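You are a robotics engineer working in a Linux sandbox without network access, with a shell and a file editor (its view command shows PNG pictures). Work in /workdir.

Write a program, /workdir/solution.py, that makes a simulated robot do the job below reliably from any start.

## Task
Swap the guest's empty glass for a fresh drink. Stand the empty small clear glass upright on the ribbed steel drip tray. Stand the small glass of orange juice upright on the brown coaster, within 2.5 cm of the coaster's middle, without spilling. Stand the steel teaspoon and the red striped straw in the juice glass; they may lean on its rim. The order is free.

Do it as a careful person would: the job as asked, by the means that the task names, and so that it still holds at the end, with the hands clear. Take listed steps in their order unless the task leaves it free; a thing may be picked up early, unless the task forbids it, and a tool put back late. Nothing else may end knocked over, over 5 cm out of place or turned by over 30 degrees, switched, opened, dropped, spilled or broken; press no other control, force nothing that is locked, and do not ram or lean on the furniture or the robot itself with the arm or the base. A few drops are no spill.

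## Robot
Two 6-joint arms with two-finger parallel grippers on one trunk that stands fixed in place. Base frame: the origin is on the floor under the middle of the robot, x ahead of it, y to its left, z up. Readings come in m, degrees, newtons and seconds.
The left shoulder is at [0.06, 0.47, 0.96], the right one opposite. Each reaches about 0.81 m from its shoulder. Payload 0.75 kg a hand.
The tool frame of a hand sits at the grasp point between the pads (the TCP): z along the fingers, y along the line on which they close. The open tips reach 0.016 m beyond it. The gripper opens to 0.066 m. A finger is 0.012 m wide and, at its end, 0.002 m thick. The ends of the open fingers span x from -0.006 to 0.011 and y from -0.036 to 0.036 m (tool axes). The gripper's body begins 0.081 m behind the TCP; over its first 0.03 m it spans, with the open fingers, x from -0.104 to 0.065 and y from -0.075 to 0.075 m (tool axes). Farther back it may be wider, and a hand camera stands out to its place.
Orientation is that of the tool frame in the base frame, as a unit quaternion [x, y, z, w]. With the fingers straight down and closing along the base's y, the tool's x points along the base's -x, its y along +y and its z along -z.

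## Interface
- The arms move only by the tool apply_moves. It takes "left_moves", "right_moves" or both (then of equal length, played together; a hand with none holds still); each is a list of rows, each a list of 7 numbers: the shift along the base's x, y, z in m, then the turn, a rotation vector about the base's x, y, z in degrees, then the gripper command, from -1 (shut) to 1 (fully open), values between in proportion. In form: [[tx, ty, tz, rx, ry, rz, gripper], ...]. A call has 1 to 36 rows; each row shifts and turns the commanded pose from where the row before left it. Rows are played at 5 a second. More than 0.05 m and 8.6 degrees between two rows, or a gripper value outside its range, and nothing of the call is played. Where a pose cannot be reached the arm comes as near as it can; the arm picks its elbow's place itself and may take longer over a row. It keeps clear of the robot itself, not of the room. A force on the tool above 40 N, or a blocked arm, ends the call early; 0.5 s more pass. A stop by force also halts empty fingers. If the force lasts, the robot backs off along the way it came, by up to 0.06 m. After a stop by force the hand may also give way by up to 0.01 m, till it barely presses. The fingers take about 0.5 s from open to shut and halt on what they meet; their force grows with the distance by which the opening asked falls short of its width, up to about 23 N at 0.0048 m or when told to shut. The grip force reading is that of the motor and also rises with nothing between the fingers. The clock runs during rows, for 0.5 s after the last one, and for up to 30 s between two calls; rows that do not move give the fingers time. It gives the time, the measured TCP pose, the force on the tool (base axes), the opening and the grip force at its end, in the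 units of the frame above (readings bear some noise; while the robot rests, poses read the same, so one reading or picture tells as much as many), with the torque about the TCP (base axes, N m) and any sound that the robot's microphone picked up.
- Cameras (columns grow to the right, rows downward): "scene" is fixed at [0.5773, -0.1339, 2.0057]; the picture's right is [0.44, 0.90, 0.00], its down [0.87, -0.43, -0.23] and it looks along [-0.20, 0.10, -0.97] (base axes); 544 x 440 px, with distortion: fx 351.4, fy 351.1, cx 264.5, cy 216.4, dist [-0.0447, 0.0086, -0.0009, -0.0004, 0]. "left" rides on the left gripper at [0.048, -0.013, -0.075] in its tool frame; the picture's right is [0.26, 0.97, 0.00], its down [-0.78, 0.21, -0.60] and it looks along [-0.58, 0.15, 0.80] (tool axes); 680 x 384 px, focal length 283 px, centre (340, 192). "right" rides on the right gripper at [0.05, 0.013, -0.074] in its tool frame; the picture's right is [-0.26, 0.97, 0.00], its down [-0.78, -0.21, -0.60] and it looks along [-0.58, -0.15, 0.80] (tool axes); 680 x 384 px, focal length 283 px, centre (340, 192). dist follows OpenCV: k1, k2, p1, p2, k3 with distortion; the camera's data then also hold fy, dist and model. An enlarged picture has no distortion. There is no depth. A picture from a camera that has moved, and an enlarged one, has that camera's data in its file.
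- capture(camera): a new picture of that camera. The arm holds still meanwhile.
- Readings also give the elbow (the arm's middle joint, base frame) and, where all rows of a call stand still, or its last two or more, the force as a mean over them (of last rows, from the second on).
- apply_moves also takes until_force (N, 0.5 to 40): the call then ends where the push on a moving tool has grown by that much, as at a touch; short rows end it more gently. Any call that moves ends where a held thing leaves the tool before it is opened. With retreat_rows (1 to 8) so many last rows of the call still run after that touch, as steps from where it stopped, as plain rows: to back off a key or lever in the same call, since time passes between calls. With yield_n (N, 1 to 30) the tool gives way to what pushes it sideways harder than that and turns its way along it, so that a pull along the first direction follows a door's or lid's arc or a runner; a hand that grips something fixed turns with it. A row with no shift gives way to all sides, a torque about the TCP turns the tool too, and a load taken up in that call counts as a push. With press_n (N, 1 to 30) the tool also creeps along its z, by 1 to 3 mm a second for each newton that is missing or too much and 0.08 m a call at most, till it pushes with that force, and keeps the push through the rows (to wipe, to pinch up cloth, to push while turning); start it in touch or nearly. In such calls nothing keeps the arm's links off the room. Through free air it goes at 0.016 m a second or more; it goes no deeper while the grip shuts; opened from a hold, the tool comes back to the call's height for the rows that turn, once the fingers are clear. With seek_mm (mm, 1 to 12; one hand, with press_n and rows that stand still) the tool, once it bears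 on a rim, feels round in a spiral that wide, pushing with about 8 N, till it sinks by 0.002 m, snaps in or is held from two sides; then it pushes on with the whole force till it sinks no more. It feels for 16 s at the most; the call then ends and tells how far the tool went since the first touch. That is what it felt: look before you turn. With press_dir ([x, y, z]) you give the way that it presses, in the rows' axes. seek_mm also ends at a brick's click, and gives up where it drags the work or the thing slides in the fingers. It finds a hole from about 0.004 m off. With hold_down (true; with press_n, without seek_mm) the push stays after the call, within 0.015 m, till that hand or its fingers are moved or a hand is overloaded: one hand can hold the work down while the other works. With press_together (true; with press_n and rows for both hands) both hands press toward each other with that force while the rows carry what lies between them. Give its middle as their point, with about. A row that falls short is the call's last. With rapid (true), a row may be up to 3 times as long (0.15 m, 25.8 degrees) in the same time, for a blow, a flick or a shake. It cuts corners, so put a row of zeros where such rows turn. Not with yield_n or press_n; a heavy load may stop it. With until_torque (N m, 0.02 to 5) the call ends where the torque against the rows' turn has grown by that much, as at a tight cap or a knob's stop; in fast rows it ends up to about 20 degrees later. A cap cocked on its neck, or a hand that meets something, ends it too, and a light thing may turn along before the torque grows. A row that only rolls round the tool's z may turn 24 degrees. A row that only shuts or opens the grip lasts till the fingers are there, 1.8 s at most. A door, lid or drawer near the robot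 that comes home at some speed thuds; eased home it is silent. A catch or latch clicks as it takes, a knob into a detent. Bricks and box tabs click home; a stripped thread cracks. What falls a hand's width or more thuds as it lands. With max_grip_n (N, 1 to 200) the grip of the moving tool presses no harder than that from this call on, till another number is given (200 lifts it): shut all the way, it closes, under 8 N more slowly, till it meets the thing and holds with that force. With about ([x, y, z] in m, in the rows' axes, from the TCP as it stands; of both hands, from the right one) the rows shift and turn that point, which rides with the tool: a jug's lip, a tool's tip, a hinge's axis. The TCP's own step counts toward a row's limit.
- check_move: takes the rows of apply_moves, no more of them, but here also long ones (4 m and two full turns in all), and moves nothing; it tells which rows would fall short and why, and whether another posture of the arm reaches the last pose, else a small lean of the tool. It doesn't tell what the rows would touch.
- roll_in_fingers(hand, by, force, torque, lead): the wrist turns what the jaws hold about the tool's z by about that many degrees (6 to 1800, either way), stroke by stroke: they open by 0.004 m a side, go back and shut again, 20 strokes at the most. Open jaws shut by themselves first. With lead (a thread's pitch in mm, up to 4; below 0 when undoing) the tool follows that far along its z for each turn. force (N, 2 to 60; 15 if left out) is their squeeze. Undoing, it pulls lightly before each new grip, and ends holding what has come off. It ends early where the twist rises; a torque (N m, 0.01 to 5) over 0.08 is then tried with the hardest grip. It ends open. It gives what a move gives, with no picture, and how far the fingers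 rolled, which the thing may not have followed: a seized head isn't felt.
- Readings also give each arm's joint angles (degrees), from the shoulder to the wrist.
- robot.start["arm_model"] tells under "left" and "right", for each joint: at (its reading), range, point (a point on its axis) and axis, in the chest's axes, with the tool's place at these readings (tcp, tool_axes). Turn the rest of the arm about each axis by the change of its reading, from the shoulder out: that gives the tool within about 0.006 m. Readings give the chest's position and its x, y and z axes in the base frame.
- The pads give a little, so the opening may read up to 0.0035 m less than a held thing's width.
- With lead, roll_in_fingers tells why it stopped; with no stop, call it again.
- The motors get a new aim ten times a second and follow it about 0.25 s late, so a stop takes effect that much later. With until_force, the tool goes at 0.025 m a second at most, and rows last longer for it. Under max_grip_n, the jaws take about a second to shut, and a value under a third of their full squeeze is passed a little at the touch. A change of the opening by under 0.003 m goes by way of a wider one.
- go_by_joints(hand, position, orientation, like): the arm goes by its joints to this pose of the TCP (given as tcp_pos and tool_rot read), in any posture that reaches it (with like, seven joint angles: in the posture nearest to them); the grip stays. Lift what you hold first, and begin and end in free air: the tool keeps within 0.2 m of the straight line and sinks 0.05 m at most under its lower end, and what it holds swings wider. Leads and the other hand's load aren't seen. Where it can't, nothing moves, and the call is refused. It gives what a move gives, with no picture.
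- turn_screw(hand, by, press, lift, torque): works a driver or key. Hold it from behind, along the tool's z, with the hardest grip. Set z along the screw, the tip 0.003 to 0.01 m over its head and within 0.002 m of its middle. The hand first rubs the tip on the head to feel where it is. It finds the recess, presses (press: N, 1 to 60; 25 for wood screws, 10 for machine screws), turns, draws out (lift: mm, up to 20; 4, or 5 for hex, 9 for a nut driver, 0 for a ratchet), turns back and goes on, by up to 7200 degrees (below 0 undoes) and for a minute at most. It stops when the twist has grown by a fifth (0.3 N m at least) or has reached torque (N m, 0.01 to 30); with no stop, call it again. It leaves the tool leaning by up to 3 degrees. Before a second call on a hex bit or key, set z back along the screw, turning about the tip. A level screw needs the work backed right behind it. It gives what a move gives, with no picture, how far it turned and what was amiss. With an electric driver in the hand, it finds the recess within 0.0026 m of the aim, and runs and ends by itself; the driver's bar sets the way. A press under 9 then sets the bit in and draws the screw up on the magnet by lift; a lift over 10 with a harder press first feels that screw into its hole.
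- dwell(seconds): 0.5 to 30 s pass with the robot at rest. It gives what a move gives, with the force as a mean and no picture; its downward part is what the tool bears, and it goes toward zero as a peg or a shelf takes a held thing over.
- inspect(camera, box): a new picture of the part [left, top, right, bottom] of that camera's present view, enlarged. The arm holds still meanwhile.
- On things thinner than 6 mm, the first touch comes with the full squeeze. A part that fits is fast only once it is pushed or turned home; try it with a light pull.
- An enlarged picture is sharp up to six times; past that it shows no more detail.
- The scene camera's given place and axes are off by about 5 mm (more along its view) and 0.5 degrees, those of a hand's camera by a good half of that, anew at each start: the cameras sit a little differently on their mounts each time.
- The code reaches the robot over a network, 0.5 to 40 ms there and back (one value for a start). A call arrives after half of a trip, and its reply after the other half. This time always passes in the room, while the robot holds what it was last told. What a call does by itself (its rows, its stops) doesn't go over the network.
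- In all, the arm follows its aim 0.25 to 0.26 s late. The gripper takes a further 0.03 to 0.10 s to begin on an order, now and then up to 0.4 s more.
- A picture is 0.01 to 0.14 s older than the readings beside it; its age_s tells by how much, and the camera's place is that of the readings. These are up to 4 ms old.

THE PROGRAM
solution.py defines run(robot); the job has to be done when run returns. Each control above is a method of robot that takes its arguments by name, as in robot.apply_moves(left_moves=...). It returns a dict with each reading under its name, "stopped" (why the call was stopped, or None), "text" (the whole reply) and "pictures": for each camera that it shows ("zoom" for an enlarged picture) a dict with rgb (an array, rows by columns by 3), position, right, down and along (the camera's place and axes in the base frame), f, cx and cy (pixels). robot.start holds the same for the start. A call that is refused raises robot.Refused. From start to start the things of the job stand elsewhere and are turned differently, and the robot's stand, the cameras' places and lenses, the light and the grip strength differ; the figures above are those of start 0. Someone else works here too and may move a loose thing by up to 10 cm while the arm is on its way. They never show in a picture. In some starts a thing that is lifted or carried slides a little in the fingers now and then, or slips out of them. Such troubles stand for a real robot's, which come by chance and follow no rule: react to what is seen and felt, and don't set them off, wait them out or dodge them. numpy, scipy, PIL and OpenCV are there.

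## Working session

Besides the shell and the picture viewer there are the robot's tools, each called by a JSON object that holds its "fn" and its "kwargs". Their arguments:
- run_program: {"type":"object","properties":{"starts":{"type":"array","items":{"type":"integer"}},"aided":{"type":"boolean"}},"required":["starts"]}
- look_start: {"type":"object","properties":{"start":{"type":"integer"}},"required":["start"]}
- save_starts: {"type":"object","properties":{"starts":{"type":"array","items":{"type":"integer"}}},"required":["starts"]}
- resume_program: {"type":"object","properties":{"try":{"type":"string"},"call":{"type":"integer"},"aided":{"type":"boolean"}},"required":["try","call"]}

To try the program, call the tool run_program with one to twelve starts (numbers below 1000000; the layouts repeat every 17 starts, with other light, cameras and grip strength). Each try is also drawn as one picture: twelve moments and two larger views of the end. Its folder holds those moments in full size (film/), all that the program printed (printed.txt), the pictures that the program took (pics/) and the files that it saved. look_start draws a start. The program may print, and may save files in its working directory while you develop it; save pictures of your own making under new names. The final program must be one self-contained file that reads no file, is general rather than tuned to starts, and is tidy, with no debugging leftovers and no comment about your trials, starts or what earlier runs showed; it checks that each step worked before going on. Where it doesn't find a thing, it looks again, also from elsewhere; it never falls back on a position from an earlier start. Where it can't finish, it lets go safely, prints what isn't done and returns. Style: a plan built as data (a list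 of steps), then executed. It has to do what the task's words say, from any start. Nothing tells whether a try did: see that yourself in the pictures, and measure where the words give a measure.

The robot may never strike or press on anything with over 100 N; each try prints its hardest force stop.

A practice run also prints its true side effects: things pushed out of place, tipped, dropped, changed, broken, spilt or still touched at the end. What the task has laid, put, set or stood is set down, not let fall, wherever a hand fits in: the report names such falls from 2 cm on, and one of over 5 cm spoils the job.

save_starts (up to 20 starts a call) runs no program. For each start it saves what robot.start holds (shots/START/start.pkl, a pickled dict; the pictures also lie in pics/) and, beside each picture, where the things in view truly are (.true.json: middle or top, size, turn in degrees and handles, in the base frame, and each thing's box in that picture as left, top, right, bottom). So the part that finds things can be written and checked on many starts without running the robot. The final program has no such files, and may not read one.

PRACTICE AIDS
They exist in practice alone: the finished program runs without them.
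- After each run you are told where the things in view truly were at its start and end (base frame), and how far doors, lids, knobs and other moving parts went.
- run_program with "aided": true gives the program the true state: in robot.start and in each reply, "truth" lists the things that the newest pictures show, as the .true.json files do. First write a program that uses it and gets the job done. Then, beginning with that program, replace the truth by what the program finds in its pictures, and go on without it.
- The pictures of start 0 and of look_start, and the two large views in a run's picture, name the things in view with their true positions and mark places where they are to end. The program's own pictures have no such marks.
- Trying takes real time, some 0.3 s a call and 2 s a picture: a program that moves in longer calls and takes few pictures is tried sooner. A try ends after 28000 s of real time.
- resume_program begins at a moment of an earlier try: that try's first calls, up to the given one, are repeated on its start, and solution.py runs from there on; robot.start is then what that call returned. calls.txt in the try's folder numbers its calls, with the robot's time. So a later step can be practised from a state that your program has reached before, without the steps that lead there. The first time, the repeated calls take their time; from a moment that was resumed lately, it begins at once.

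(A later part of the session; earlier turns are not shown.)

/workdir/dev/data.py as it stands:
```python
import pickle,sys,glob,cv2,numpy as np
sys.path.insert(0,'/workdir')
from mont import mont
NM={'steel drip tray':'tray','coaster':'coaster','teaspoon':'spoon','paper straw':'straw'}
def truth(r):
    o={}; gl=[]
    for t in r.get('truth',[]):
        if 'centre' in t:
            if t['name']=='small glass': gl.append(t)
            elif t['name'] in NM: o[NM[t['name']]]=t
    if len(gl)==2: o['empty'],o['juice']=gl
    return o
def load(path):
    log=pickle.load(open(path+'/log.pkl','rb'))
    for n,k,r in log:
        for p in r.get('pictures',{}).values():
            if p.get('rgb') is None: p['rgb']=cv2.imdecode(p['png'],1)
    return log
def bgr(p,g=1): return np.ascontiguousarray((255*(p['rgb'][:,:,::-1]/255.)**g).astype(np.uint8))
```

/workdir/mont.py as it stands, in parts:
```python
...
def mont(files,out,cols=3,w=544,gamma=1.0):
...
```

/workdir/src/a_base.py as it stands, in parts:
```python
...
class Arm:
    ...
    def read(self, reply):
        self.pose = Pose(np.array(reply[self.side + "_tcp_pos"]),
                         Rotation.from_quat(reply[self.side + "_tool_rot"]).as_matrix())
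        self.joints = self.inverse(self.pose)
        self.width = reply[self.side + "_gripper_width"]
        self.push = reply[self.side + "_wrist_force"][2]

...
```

```bash
cd /workdir; cut -c1-260 runs/008_start29/notes.txt | sed 's/Thing//; s/pos=//' | grep -v "look ('tray\|look ('coaster" | head -120
```

```text
[17 10s] look ('juice', ([ 0.483, -0.03 ,  0.9  ]), yaw=(0.0), score=1.641) | true [0.498, -0.028, 0.943] yaw -159.0 tilt 0 z [0.9, 0.985]
[21 10s] look ('empty', ([0.362, 0.136, 0.906]), yaw=(0.0), score=1.701) | true [0.375, 0.14, 0.949] yaw -90.0 tilt 0 z [0.906, 0.991]
[22 10s] look ('straw', ([ 0.51 , -0.276,  0.9  ]), yaw=(0.628), score=1.507) | true [0.53, -0.272, 0.903] yaw -144.0 tilt 0 z [0.9, 0.906]
[23 10s] look ('spoon', ([ 0.513, -0.143,  0.9  ]), yaw=(2.862), score=1.614) | true [0.528, -0.139, 0.907] yaw 163.0 tilt 0 z [0.9, 0.914]
[23 10s] glass empty left side 1 tilt 10
[25 33s] hand ('empty', ([0.372, 0.14 , 0.91 ]), yaw=(0.0), score=0.431) tcp [0.387, 0.17, 1.03] miss [-1, 0, -5] w 65.8 | true [0.375, 0.14, 0.949] yaw -90.0 tilt 0 z [0.906, 0.991]
[27 34s] hand ('empty', ([0.373, 0.138, 0.91 ]), yaw=(0.0), score=0.402) tcp [0.399, 0.174, 1.04] miss [1, -1, 1] w 65.8 | true [0.375, 0.14, 0.949] yaw -90.0 tilt 0 z [0.906, 0.991]
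[30 38s] before shut tcp [0.401, 0.161, 0.986] miss [0, 0, 0] w 46.0 | true [0.375, 0.14, 0.949] yaw -90.0 tilt 0 z [0.906, 0.991]
[31 39s] shut tcp [0.401, 0.161, 0.987] miss [1, 0, 0] w 4.0 | true [0.374, 0.138, 0.949] yaw -90.0 tilt 1 z [0.905, 0.993]
[32 40s] lifted tcp [0.406, 0.166, 1.0] miss [1, 0, -6] w 3.8 | true [0.379, 0.144, 0.961] yaw -89.0 tilt 3 z [0.916, 1.006]
[33 44s] carried tcp [0.53, 0.339, 1.007] miss [-1, 1, 1] w 3.8 | true [0.516, 0.307, 0.969] yaw -62.0 tilt 3 z [0.924, 1.014]
[40 50s] down nominal z 0.991 tcp [0.532, 0.337, 0.99] miss [0, 0, 0] w 4.0 | true [0.517, 0.304, 0.954] yaw -62.0 tilt 0 z [0.911, 0.996]
[41 51s] open tcp [0.532, 0.337, 0.99] miss [0, 0, 0] w 39.6 | true [0.517, 0.304, 0.954] yaw -62.0 tilt 0 z [0.911, 0.996]
[46 56s] look ('juice', ([ 0.482, -0.03 ,  0.9  ]), yaw=(0.0), score=1.645) | true [0.498, -0.028, 0.943] yaw -159.0 tilt 0 z [0.9, 0.985]
[47 56s] look ('empty', ([0.503, 0.3  , 0.911]), yaw=(0.0), score=1.604) | true [0.517, 0.304, 0.954] yaw -62.0 tilt 0 z [0.911, 0.996]
[48 56s] look ('straw', ([ 0.512, -0.274,  0.9  ]), yaw=(0.628), score=1.514) | true [0.53, -0.272, 0.903] yaw -144.0 tilt 0 z [0.9, 0.906]
[49 56s] look ('spoon', ([ 0.513, -0.143,  0.9  ]), yaw=(2.862), score=1.618) | true [0.528, -0.139, 0.907] yaw 163.0 tilt 0 z [0.9, 0.914]
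[49 56s] glass juice left side 1 tilt 36
[51 63s] hand ('juice', ([ 0.492, -0.021,  0.904]), yaw=(0.0), score=0.481) tcp [0.486, 0.022, 1.016] miss [-2, -1, -10] w 66.0 | true [0.498, -0.028, 0.943] yaw -159.0 tilt 0 z [0.9, 0.985]
[54 66s] before shut tcp [0.515, 0.008, 0.983] miss [0, 0, 2] w 45.7 | true [0.498, -0.028, 0.943] yaw -159.0 tilt 0 z [0.9, 0.985]
[55 68s] shut tcp [0.515, 0.008, 0.983] miss [1, 0, 1] w 3.8 | true [0.495, -0.03, 0.945] yaw -164.0 tilt 3 z [0.9, 0.99]
[56 69s] lifted tcp [0.511, 0.013, 0.991] miss [1, -1, -17] w 3.8 | true [0.49, -0.024, 0.952] yaw -165.0 tilt 2 z [0.907, 0.996]
[57 73s] carried tcp [0.4, 0.168, 1.022] miss [-1, 0, 14] w 3.9 | true [0.37, 0.14, 0.981] yaw 177.0 tilt 3 z [0.936, 1.026]
[64 78s] down nominal z 0.988 tcp [0.402, 0.166, 0.99] miss [0, 0, 1] w 3.9 | true [0.371, 0.137, 0.95] yaw 177.0 tilt 3 z [0.905, 0.995]
[65 79s] open tcp [0.402, 0.166, 0.99] miss [0, 0, 1] w 39.6 | true [0.37, 0.135, 0.949] yaw 177.0 tilt 0 z [0.906, 0.991]
[70 85s] look ('juice', ([0.356, 0.132, 0.906]), yaw=(0.0), score=1.965) | true [0.37, 0.135, 0.949] yaw 177.0 tilt 0 z [0.906, 0.991]
[71 85s] look ('empty', ([0.502, 0.304, 0.911]), yaw=(0.0), score=1.579) | true [0.517, 0.304, 0.954] yaw -62.0 tilt 0 z [0.911, 0.996]
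[72 85s] look ('straw', ([ 0.512, -0.274,  0.9  ]), yaw=(0.628), score=1.496) | true [0.53, -0.272, 0.903] yaw -144.0 tilt 0 z [0.9, 0.906]
[73 85s] look ('spoon', ([ 0.513, -0.143,  0.9  ]), yaw=(2.862), score=1.618) | true [0.528, -0.139, 0.907] yaw 163.0 tilt 0 z [0.9, 0.914]
[73 85s] direct 9.5 relayed 1.7 ('spoon', ([ 0.445, -0.105,  0.9  ]), yaw=(-1.178), score=0.0)
[73 85s] rod spoon right flip False pitch -25 roll 0 from 0.095
[76 99s] hand ('spoon', ([ 0.535, -0.144,  0.9  ]), yaw=(2.844), score=0.452, tilt=(0.0)) tcp [0.53, -0.149, 0.948] miss [-3, 0, -8] w 66.0 | true [0.528, -0.139, 0.907] yaw 163.0 tilt 0 z [0.9, 0.914]
[78 100s] hand ('spoon', ([ 0.536, -0.144,  0.9  ]), yaw=(2.844), score=0.517, tilt=(-0.034)) tcp [0.554, -0.15, 0.954] miss [0, -1, -3] w 66.0 | true [0.528, -0.139, 0.907] yaw 163.0 tilt 0 z [0.9, 0.914]
[85 106s] touched nominal z 0.917 tcp [0.555, -0.151, 0.918] miss [0, 0, 0] w 30.0 | true [0.528, -0.139, 0.907] yaw 163.0 tilt 0 z [0.9, 0.914]
[86 107s] shut tcp [0.555, -0.151, 0.918] miss [0, 0, 0] w 6.8 | true [0.527, -0.142, 0.907] yaw 163.0 tilt 0 z [0.9, 0.915]
[87 108s] lifted tcp [0.555, -0.149, 0.941] miss [0, 1, -6] w 6.8 | true [0.527, -0.14, 0.931] yaw 163.0 tilt 1 z [0.923, 0.939] | mine [0.535, -0.143, 0.93] yaw 163 el -1 footz 0.931
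[88 108s] peek tcp [0.555, -0.149, 0.941] miss [0, 1, -6] w 6.8 | true [0.527, -0.14, 0.931] yaw 163.0 tilt 1 z [0.924, 0.939] | mine [0.535, -0.143, 0.93] yaw 163 el -1 footz 0.931
[97 125s] laid tcp [0.462, -0.088, 0.911] miss [1, 0, 0] w 29.5 | true [0.47, -0.109, 0.907] yaw -69.0 tilt 5 z [0.899, 0.915]
[102 131s] look ('juice', ([0.356, 0.132, 0.906]), yaw=(0.0), score=1.977) | true [0.37, 0.135, 0.949] yaw 177.0 tilt 0 z [0.906, 0.991]
[103 131s] look ('empty', ([0.502, 0.306, 0.911]), yaw=(0.0), score=1.488) | true [0.517, 0.304, 0.954] yaw -62.0 tilt 0 z [0.911, 0.996]
[104 131s] look ('straw', ([ 0.51 , -0.276,  0.9  ]), yaw=(0.628), score=1.502) | true [0.53, -0.272, 0.903] yaw -144.0 tilt 0 z [0.9, 0.906]
[105 131s] look ('spoon', ([ 0.459, -0.113,  0.9  ]), yaw=(-1.300), score=1.175) | true [0.47, -0.109, 0.907] yaw -69.0 tilt 5 z [0.899, 0.915]
[105 131s] rod spoon left flip False pitch 30 roll 7 from 0.096
[107 139s] hand ('spoon', ([ 0.471, -0.109,  0.9  ]), yaw=(-1.213), score=0.400, tilt=(-0.069)) tcp [0.444, -0.036, 0.941] miss [-2, -1, -14] w 65.8 | true [0.47, -0.109, 0.907] yaw -69.0 tilt 5 z [0.899, 0.915]
[116 147s] touched nominal z 0.917 tcp [0.459, -0.079, 0.924] miss [0, 0, 0] w 29.8 | true [0.47, -0.109, 0.907] yaw -69.0 tilt 5 z [0.899, 0.915]
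[117 148s] shut tcp [0.458, -0.079, 0.93] miss [0, 0, 6] w 0.1 | true [0.47, -0.11, 0.907] yaw -71.0 tilt 5 z [0.899, 0.915]
[118 150s] lifted tcp [0.459, -0.079, 0.956] miss [1, 0, 8] w 0.1 | true [0.47, -0.11, 0.907] yaw -71.0 tilt 5 z [0.899, 0.915] | mine [0.472, -0.109, 0.944] yaw -69 el 0 footz 0.944
[118 150s] TROUBLE the fingers missed the spoon | true [0.47, -0.11, 0.907] yaw -71.0 tilt 5 z [0.899, 0.915]
[124 158s] look ('juice', ([0.356, 0.132, 0.906]), yaw=(0.0), score=1.977) | true [0.37, 0.135, 0.949] yaw 177.0 tilt 0 z [0.906, 0.991]
[125 158s] look ('empty', ([0.503, 0.3  , 0.911]), yaw=(0.0), score=1.403) | true [0.517, 0.304, 0.954] yaw -62.0 tilt 0 z [0.911, 0.996]
[126 158s] look ('straw', ([ 0.512, -0.274,  0.9  ]), yaw=(0.628), score=1.515) | true [0.53, -0.272, 0.903] yaw -144.0 tilt 0 z [0.9, 0.906]
[143 158s] look ('spoon', ([ 0.455, -0.114,  0.9  ]), yaw=(-1.256), score=1.315) | true [0.47, -0.11, 0.907] yaw -71.0 tilt 5 z [0.899, 0.915]
[143 158s] rod spoon left flip False pitch 30 roll 7 from 0.096
[145 173s] hand ('spoon', ([ 0.473, -0.111,  0.9  ]), yaw=(-1.204), score=0.450, tilt=(-0.034)) tcp [0.44, -0.043, 0.945] miss [-1, 0, -10] w 66.0 | true [0.47, -0.11, 0.907] yaw -71.0 tilt 5 z [0.899, 0.915]
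[154 181s] touched nominal z 0.917 tcp [0.46, -0.082, 0.923] miss [0, 0, 0] w 30.1 | true [0.47, -0.11, 0.907] yaw -71.0 tilt 5 z [0.899, 0.915]
[155 182s] shut tcp [0.46, -0.081, 0.924] miss [0, 0, 0] w 1.7 | true [0.464, -0.111, 0.911] yaw -81.0 tilt 76 z [0.89, 0.933]
[156 183s] lifted tcp [0.46, -0.08, 0.951] miss [0, 2, 3] w 1.7 | true [0.466, -0.109, 0.937] yaw -80.0 tilt 76 z [0.917, 0.958] | mine [0.473, -0.109, 0.939] yaw -69 el 1 footz 0.937
[157 183s] peek tcp [0.46, -0.08, 0.951] miss [0, 2, 3] w 1.7 | true [0.466, -0.109, 0.937] yaw -80.0 tilt 76 z [0.917, 0.958] | mine [0.473, -0.109, 0.939] yaw -69 el 1 footz 0.937
[160 192s] entry tcp [0.349, 0.13, 1.114] miss [0, 0, 1] w 1.7 | true [0.352, 0.124, 1.078] yaw 12.0 tilt 104 z [1.011, 1.144] | mine [0.351, 0.127, 1.08] yaw 20 el 70 footz 1.014
[161 192s] hand ('juice', ([0.33 , 0.091, 0.906]), yaw=(0.0), score=0.200) tcp [0.349, 0.13, 1.114] miss [0, 0, 1] w 1.7 | true [0.37, 0.135, 0.949] yaw 177.0 tilt 0 z [0.906, 0.991]
[161 192s] aimed tcp [0.349, 0.13, 1.114] miss [0, 0, 1] w 1.7 | true [0.352, 0.124, 1.078] yaw 12.0 tilt 104 z [1.011, 1.144] | mine [0.351, 0.127, 1.08] yaw 20 el 70 footz 1.014
[162 192s] peek tcp [0.349, 0.13, 1.114] miss [0, 0, 1] w 1.7 | true [0.352, 0.124, 1.078] yaw 12.0 tilt 104 z [1.011, 1.144] | mine [0.351, 0.127, 1.08] yaw 20 el 70 footz 1.014
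[164 196s] final tcp [0.355, 0.135, 1.019] miss [-1, 2, 1] w 1.7 | true [0.357, 0.131, 0.983] yaw 10.0 tilt 104 z [0.916, 1.05] | mine [0.358, 0.132, 0.985] yaw 19 el 70 footz 0.919
[165 197s] released tcp [0.355, 0.135, 1.018] miss [-1, 2, 0] w 23.7 | true [0.354, 0.128, 0.972] yaw 13.0 tilt 103 z [0.907, 1.037]
[167 203s] parked tcp [0.267, 0.644, 1.126] miss [0, 1, 6] w 23.7 | true [0.354, 0.128, 0.972] yaw 13.0 tilt 103 z [0.907, 1.037]
[170 203s] look ('juice', ([0.356, 0.131, 0.906]), yaw=(0.0), score=1.831) | true [0.37, 0.135, 0.949] yaw 177.0 tilt 0 z [0.906, 0.991]
[171 203s] look ('empty', ([0.502, 0.304, 0.911]), yaw=(0.0), score=1.583) | true [0.517, 0.304, 0.954] yaw -62.0 tilt 0 z [0.911, 0.996]
[172 203s] look ('straw', ([ 0.51 , -0.276,  0.9  ]), yaw=(0.628), score=1.497) | true [0.53, -0.272, 0.903] yaw -144.0 tilt 0 z [0.9, 0.906]
[173 203s] look ('spoon', ([0.354, 0.138, 0.906]), yaw=(-2.600), standing=True, score=0.764) | true [0.354, 0.128, 0.972] yaw 13.0 tilt 103 z [0.907, 1.037]
[173 203s] rod straw right flip False pitch 20 roll 0 from 0.160
[175 209s] hand ('straw', ([ 0.519, -0.277,  0.9  ]), yaw=(0.645), score=0.827, tilt=(0.069)) tcp [0.458, -0.332, 0.953] miss [0, -1, -5] w 65.8 | true [0.53, -0.272, 0.903] yaw -144.0 tilt 0 z [0.9, 0.906]
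[177 210s] hand ('straw', ([ 0.517, -0.278,  0.9  ]), yaw=(0.645), score=0.863, tilt=(0.069)) tcp [0.446, -0.333, 0.955] miss [0, 0, -3] w 65.8 | true [0.53, -0.272, 0.903] yaw -144.0 tilt 0 z [0.9, 0.906]
[184 216s] touched nominal z 0.917 tcp [0.465, -0.316, 0.915] miss [1, 0, 0] w 29.6 | true [0.53, -0.272, 0.903] yaw -144.0 tilt 0 z [0.9, 0.906]
[185 217s] shut tcp [0.466, -0.316, 0.915] miss [1, 1, 0] w 4.5 | true [0.53, -0.272, 0.904] yaw -144.0 tilt 5 z [0.9, 0.907]
[186 218s] lifted tcp [0.466, -0.317, 0.944] miss [1, 0, -3] w 4.5 | true [0.529, -0.272, 0.932] yaw -144.0 tilt 5 z [0.928, 0.937] | mine [0.516, -0.279, 0.929] yaw 37 el 1 footz 0.928
[187 218s] peek tcp [0.466, -0.317, 0.944] miss [1, 0, -3] w 4.5 | true [0.529, -0.272, 0.933] yaw -144.0 tilt 5 z [0.928, 0.937] | mine [0.516, -0.279, 0.929] yaw 37 el 1 footz 0.928
[191 228s] entry tcp [0.294, 0.141, 1.158] miss [0, 0, -2] w 4.5 | true [0.324, 0.149, 1.095] yaw 170.0 tilt 86 z [1.004, 1.186] | mine [0.32, 0.144, 1.098] yaw -20 el 63 footz 1.010
[192 228s] hand ('juice', ([0.319, 0.085, 0.906]), yaw=(0.0), score=0.200) tcp [0.294, 0.141, 1.158] miss [0, 0, -2] w 4.5 | true [0.37, 0.135, 0.949] yaw 177.0 tilt 0 z [0.906, 0.991]
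[192 228s] aimed tcp [0.294, 0.141, 1.158] miss [0, 0, -2] w 4.5 | true [0.324, 0.149, 1.095] yaw 170.0 tilt 86 z [1.004, 1.186] | mine [0.32, 0.144, 1.098] yaw -20 el 63 footz 1.010
[193 228s] peek tcp [0.294, 0.141, 1.158] miss [0, 0, -2] w 4.5 | true [0.324, 0.149, 1.095] yaw 171.0 tilt 86 z [1.004, 1.186] | mine [0.32, 0.144, 1.098] yaw -20 el 63 footz 1.010
[195 231s] final tcp [0.306, 0.134, 1.073] miss [-1, -2, 6] w 4.5 | true [0.342, 0.139, 1.009] yaw 168.0 tilt 86 z [0.919, 1.1] | mine [0.333, 0.139, 1.013] yaw -18 el 63 footz 0.925
[196 232s] released tcp [0.307, 0.134, 1.07] miss [0, -2, 3] w 24.4 | true [0.342, 0.142, 0.998] yaw 162.0 tilt 84 z [0.914, 1.083]
[198 240s] parked tcp [0.266, -0.648, 1.138] miss [0, -5, 18] w 24.4 | true [0.342, 0.142, 0.998] yaw 162.0 tilt 84 z [0.914, 1.083]
[201 240s] look ('juice', ([0.357, 0.131, 0.906]), yaw=(0.0), score=1.717) | true [0.37, 0.135, 0.949] yaw 177.0 tilt 0 z [0.906, 0.991]
[202 240s] look ('empty', ([0.502, 0.306, 0.911]), yaw=(0.0), score=1.497) | true [0.517, 0.304, 0.954] yaw -62.0 tilt 0 z [0.911, 0.996]
[203 240s] look ('straw', ([0.362, 0.13 , 0.906]), yaw=(2.862), standing=True, score=0.962) | true [0.342, 0.142, 0.998] yaw 162.0 tilt 84 z [0.914, 1.083]
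[219 240s] look None | true [0.353, 0.13, 0.972] yaw 25.0 tilt 96 z [0.907, 1.038]
```

```bash
cd /workdir && for s in 30 31; do echo == $s; cut -c1-220 runs/008_start$s/notes.txt | sed 's/Thing//; s/pos=//' | grep "look" | head -18; done
```

```text
== 30
[15 6s] look ('tray', ([0.456, 0.137, 0.9  ]), yaw=(0.122), score=1.379) | true [0.459, 0.134, 0.905] yaw -174.0 tilt 0 z [0.9, 0.911]
[16 6s] look ('coaster', ([ 0.456, -0.043,  0.9  ]), yaw=(0.0), score=2.031) | true [0.46, -0.045, 0.903] yaw -90.0 tilt 0 z [0.9, 0.906]
[17 6s] look ('juice', ([ 0.554, -0.133,  0.9  ]), yaw=(0.0), score=2.130) | true [0.558, -0.133, 0.943] yaw -99.0 tilt 0 z [0.9, 0.985]
[20 6s] look ('empty', ([ 0.455, -0.046,  0.906]), yaw=(0.0), score=1.544) | true [0.46, -0.045, 0.949] yaw -90.0 tilt 0 z [0.906, 0.991]
[22 6s] look ('straw', ([ 0.582, -0.471,  0.9  ]), yaw=(0.279), score=1.445) | true [0.588, -0.468, 0.903] yaw 17.0 tilt 0 z [0.9, 0.906]
[24 6s] look ('spoon', ([ 0.483, -0.324,  0.9  ]), yaw=(0.174), score=1.325) | true [0.487, -0.323, 0.907] yaw 10.0 tilt 0 z [0.9, 0.914]
[46 54s] look ('tray', ([0.455, 0.137, 0.9  ]), yaw=(0.122), score=1.345) | true [0.459, 0.134, 0.905] yaw -174.0 tilt 0 z [0.9, 0.911]
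[47 54s] look ('coaster', ([ 0.456, -0.043,  0.9  ]), yaw=(0.0), score=2.154) | true [0.46, -0.045, 0.903] yaw -90.0 tilt 0 z [0.9, 0.906]
[48 54s] look ('juice', ([ 0.554, -0.133,  0.9  ]), yaw=(0.0), score=2.145) | true [0.558, -0.133, 0.943] yaw -99.0 tilt 0 z [0.9, 0.985]
[49 54s] look ('empty', ([0.46 , 0.14 , 0.911]), yaw=(0.0), score=1.223) | true [0.465, 0.135, 0.954] yaw -93.0 tilt 0 z [0.911, 0.996]
[50 54s] look ('straw', ([ 0.582, -0.471,  0.9  ]), yaw=(0.279), score=1.450) | true [0.588, -0.468, 0.903] yaw 17.0 tilt 0 z [0.9, 0.906]
[51 54s] look ('spoon', ([ 0.483, -0.324,  0.9  ]), yaw=(0.174), score=1.329) | true [0.487, -0.323, 0.907] yaw 10.0 tilt 0 z [0.9, 0.914]
[72 83s] look ('tray', ([0.455, 0.137, 0.9  ]), yaw=(0.122), score=1.315) | true [0.459, 0.134, 0.905] yaw -174.0 tilt 0 z [0.9, 0.911]
[73 83s] look ('coaster', ([ 0.457, -0.044,  0.9  ]), yaw=(0.0), score=1.848) | true [0.461, -0.045, 0.903] yaw -90.0 tilt 0 z [0.9, 0.906]
[74 83s] look ('juice', ([ 0.447, -0.039,  0.906]), yaw=(0.0), score=2.364) | true [0.452, -0.04, 0.949] yaw -97.0 tilt 0 z [0.906, 0.991]
[91 83s] look ('empty', ([ 0.475, -0.019,  0.906]), yaw=(0.0), score=1.319) | true [0.465, 0.135, 0.954] yaw -93.0 tilt 0 z [0.911, 0.996]
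[92 83s] look ('straw', ([ 0.582, -0.471,  0.9  ]), yaw=(0.279), score=1.449) | true [0.588, -0.468, 0.903] yaw 17.0 tilt 0 z [0.9, 0.906]
[93 83s] look ('spoon', ([ 0.483, -0.324,  0.9  ]), yaw=(0.174), score=1.329) | true [0.487, -0.323, 0.907] yaw 10.0 tilt 0 z [0.9, 0.914]
== 31
[16 10s] look ('tray', ([0.513, 0.245, 0.9  ]), yaw=(0.767), score=1.387) | true [0.519, 0.247, 0.905] yaw -135.0 tilt 0 z [0.9, 0.911]
[17 10s] look ('coaster', ([ 0.409, -0.024,  0.9  ]), yaw=(0.0), score=2.056) | true [0.41, -0.03, 0.903] yaw -90.0 tilt 0 z [0.9, 0.906]
[18 10s] look ('juice', ([ 0.515, -0.124,  0.9  ]), yaw=(0.0), score=2.253) | true [0.515, -0.129, 0.943] yaw -145.0 tilt 0 z [0.9, 0.985]
[22 10s] look ('empty', ([ 0.412, -0.025,  0.906]), yaw=(0.0), score=1.506) | true [0.41, -0.03, 0.949] yaw -90.0 tilt 0 z [0.906, 0.991]
[24 10s] look ('straw', ([ 0.581, -0.403,  0.9  ]), yaw=(0.069), score=1.441) | true [0.585, -0.411, 0.903] yaw 6.0 tilt 0 z [0.9, 0.906]
[27 10s] look None | true [0.472, -0.323, 0.907] yaw 7.0 tilt 0 z [0.9, 0.914]
[48 61s] look ('tray', ([0.511, 0.246, 0.9  ]), yaw=(0.767), score=1.262) | true [0.519, 0.247, 0.905] yaw -135.0 tilt 0 z [0.9, 0.911]
[49 61s] look ('coaster', ([ 0.409, -0.024,  0.9  ]), yaw=(0.0), score=2.164) | true [0.41, -0.03, 0.903] yaw -90.0 tilt 0 z [0.9, 0.906]
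[50 61s] look ('juice', ([ 0.515, -0.124,  0.9  ]), yaw=(0.0), score=2.258) | true [0.515, -0.129, 0.943] yaw -145.0 tilt 0 z [0.9, 0.985]
[51 61s] look ('empty', ([0.51 , 0.241, 0.911]), yaw=(0.0), score=2.015) | true [0.508, 0.236, 0.954] yaw -66.0 tilt 0 z [0.911, 0.996]
[52 61s] look ('straw', ([ 0.582, -0.404,  0.9  ]), yaw=(0.069), score=1.440) | true [0.585, -0.411, 0.903] yaw 6.0 tilt 0 z [0.9, 0.906]
[68 61s] look None | true [0.472, -0.323, 0.907] yaw 7.0 tilt 0 z [0.9, 0.914]
[90 101s] look ('tray', ([0.511, 0.246, 0.9  ]), yaw=(0.767), score=1.249) | true [0.519, 0.247, 0.905] yaw -135.0 tilt 0 z [0.9, 0.911]
[91 101s] look ('coaster', ([ 0.41 , -0.025,  0.9  ]), yaw=(0.0), score=1.997) | true [0.411, -0.03, 0.903] yaw -90.0 tilt 0 z [0.9, 0.906]
[92 101s] look ('juice', ([ 0.408, -0.021,  0.906]), yaw=(0.0), score=2.106) | true [0.408, -0.027, 0.949] yaw -129.0 tilt 0 z [0.906, 0.991]
[93 101s] look ('empty', ([0.51 , 0.241, 0.911]), yaw=(0.0), score=2.062) | true [0.508, 0.236, 0.954] yaw -66.0 tilt 0 z [0.911, 0.996]
[94 101s] look ('straw', ([ 0.584, -0.403,  0.9  ]), yaw=(0.069), score=1.431) | true [0.585, -0.411, 0.903] yaw 6.0 tilt 0 z [0.9, 0.906]
[110 101s] look None | true [0.472, -0.323, 0.907] yaw 7.0 tilt 0 z [0.9, 0.914]
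```

```bash
cd /workdir && cat > /tmp/t6.py <<'E'
exec(open('dev/vis.py').read())
log=load('runs/008_start29')
for i,(n,k,r) in enumerate(log):
    if r.get('stopped'): print(i,n,r['stopped'][:150], r['left_tcp_pos'],r['left_wrist_force'])
for i in range(108,123):
    n,k,r=log[i]
    if 'left_tcp_pos' in r: print(i,len(k.get('left_moves',[])),np.round(np.sum(k.get('left_moves',[[0]*7]),0)[:3],4),r['left_tcp_pos'],r['left_wrist_force'],r['left_gripper_width'])
ims=[bgr(log[i][2]['pictures']['zoom'],.6) for i in (107,157,161,162,175,187,192,193,88)]
mont(ims,'/tmp/m.png',3,600)
E
python3 /tmp/t6.py; ls -la --time-style=full-iso runs/008_start*/notes.txt runs/008_start*/pics | head -12
```

```text
120 apply_moves stopped in row 3 (left hand): the force on the tool passed its limit at 40 N (the readings are from after the stop); the commanded pose is now the mea [0.4512, -0.0687, 0.9661] [-18.4, 24.5, -5.2]
108 3 [ 0.0147 -0.0436  0.0065] [0.4583, -0.0804, 0.9466] [-3.6, 5.4, 2.0] 0.0297
109 2 [-0.0001  0.0014 -0.0054] [0.4575, -0.079, 0.9232] [20.6, -27.6, 6.9] 0.0298
110 2 [0.0012 0.0004 0.0014] [0.4578, -0.0791, 0.9233] [17.5, -24.1, 3.1] 0.0299
111 1 [ 0.0004 -0.     -0.0027] [0.458, -0.0792, 0.9233] [20.3, -27.9, 6.4] 0.0298
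112 1 [-0.     -0.0001 -0.004 ] [0.4583, -0.0792, 0.9233] [18.9, -26.9, 7.3] 0.0298
113 1 [-0.0001  0.     -0.0058] [0.4584, -0.0792, 0.9233] [17.4, -23.1, 9.3] 0.0298
114 1 [0.0008 0.0001 0.0038] [0.4584, -0.0789, 0.9235] [2.9, -6.4, 2.8] 0.0298
115 1 [0.    0.    0.003] [0.459, -0.0794, 0.9236] [12.0, -17.6, 3.4] 0.0298
116 1 [0.    0.    0.003] [0.4588, -0.0791, 0.9236] [-5.1, 6.1, -5.3] 0.0298
117 2 [0. 0. 0.] [0.4585, -0.0787, 0.9297] [-15.0, 19.5, -6.1] 0.0001
118 3 [0.0006 0.0004 0.0158] [0.459, -0.0791, 0.9555] [-20.9, 27.0, -6.3] 0.0001
119 2 [0. 0. 0.] [0.459, -0.0795, 0.956] [-19.9, 25.5, -5.3] 0.0298
120 28 [-0.1965  0.7203  0.1828] [0.4512, -0.0687, 0.9661] [-18.4, 24.5, -5.2] 0.0298
121 27 [-0.1886  0.7102  0.1558] [0.2688, 0.6418, 1.1261] [11.3, 7.5, 7.3] 0.0298
-rw-r--r-- 1 agent agent 14979 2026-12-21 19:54:10.158274543 +0000 runs/008_start29/notes.txt
-rw-r--r-- 1 agent agent 18478 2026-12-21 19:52:25.170270925 +0000 runs/008_start30/notes.txt
-rw-r--r-- 1 agent agent  4685 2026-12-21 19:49:25.030264716 +0000 runs/008_start31/notes.txt

runs/008_start29/pics:
total 30404
drwxr-xr-x 2 agent agent  12288 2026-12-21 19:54:09.911027327 +0000 .
drwxr-xr-x 4 agent agent   4096 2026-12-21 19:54:47.402275827 +0000 ..
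-rw-r--r-- 1 agent agent    196 1970-01-01 00:00:00.000000000 +0000 000_left.json
-rw-r--r-- 1 agent agent 306855 1970-01-01 00:00:00.000000000 +0000 000_left.png
-rw-r--r-- 1 agent agent    200 1970-01-01 00:00:00.000000000 +0000 000_right.json
-rw-r--r-- 1 agent agent 317676 1970-01-01 00:00:00.000000000 +0000 000_right.png
```

View /tmp/m.png

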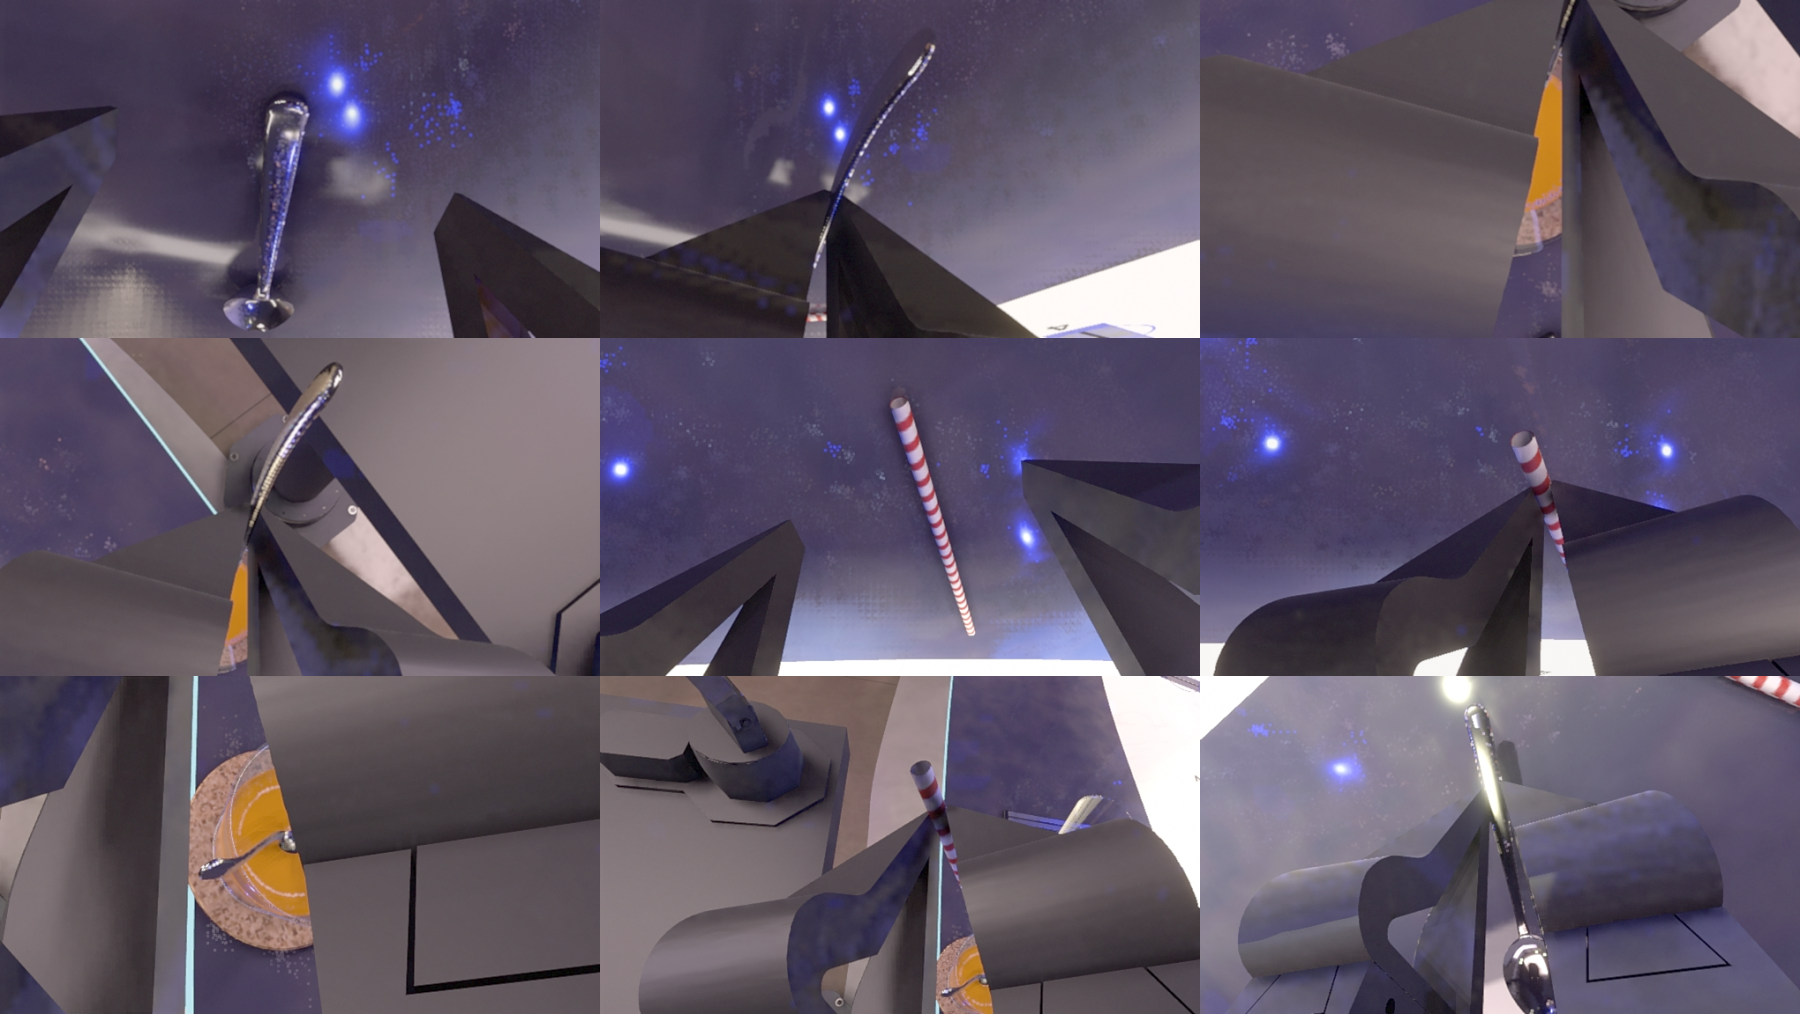

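```bash
cd /workdir && cat > /tmp/t7.py <<'E'
exec(open('dev/vis.py').read())
ims=[]
log=load('runs/008_start30')
ims+=[bgr(log[i][2]['pictures']['zoom'],.6) for i in (49,75,91)]
log=load('runs/008_start31')
for i in (25,26,27):
    r=log[i][2]; print(i,log[i][1],[t['name'] for t in r['truth']])
ims+=[bgr(log[i][2]['pictures']['zoom'],.6) for i in (25,26,27)]
mont(ims,'/tmp/m.png',3,544)
E
python3 /tmp/t7.py; python3 - <<'E'
import json,glob,numpy as np
R=[json.loads(l) for f in sorted(glob.glob('/workdir/runs/007_start*/exp.txt')) for l in open(f)]
print(np.percentile([r['ease'][1] for r in R if 'ease' in r],[0,10,25,50,75,90,100]))
print(np.percentile([r['ease'][0]-r['touch'][0] for r in R if 'ease' in r],[0,10,25,50,75,90,100]))
print(np.percentile([r['shut'][1][2] for r in R if 'shut' in r],[0,10,25,50,75,90,100]))
E
```

```text
25 {'camera': 'scene', 'box': [76, 104, 186, 193]} ['small glass', 'steel drip tray', 'small glass', 'coaster', 'teaspoon', 'small glass', 'paper straw']
26 {'camera': 'scene', 'box': [113, 130, 225, 221]} ['small glass', 'steel drip tray', 'small glass', 'coaster', 'teaspoon', 'small glass', 'paper straw']
27 {'camera': 'scene', 'box': [312, 185, 428, 279]} ['small glass', 'steel drip tray', 'small glass', 'coaster', 'teaspoon', 'small glass', 'paper straw']
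[-6.5  -4.7  -3.6  -1.75 -0.3   0.77  2.  ]
[-0.0014  0.      0.0002  0.0003  0.0005  0.0007  0.0074]
[-5.12459356e-03 -1.34303239e-03 -5.75361961e-04 -2.17315574e-04
 -7.01856470e-05  7.93820564e-05  2.19502229e-03]
```

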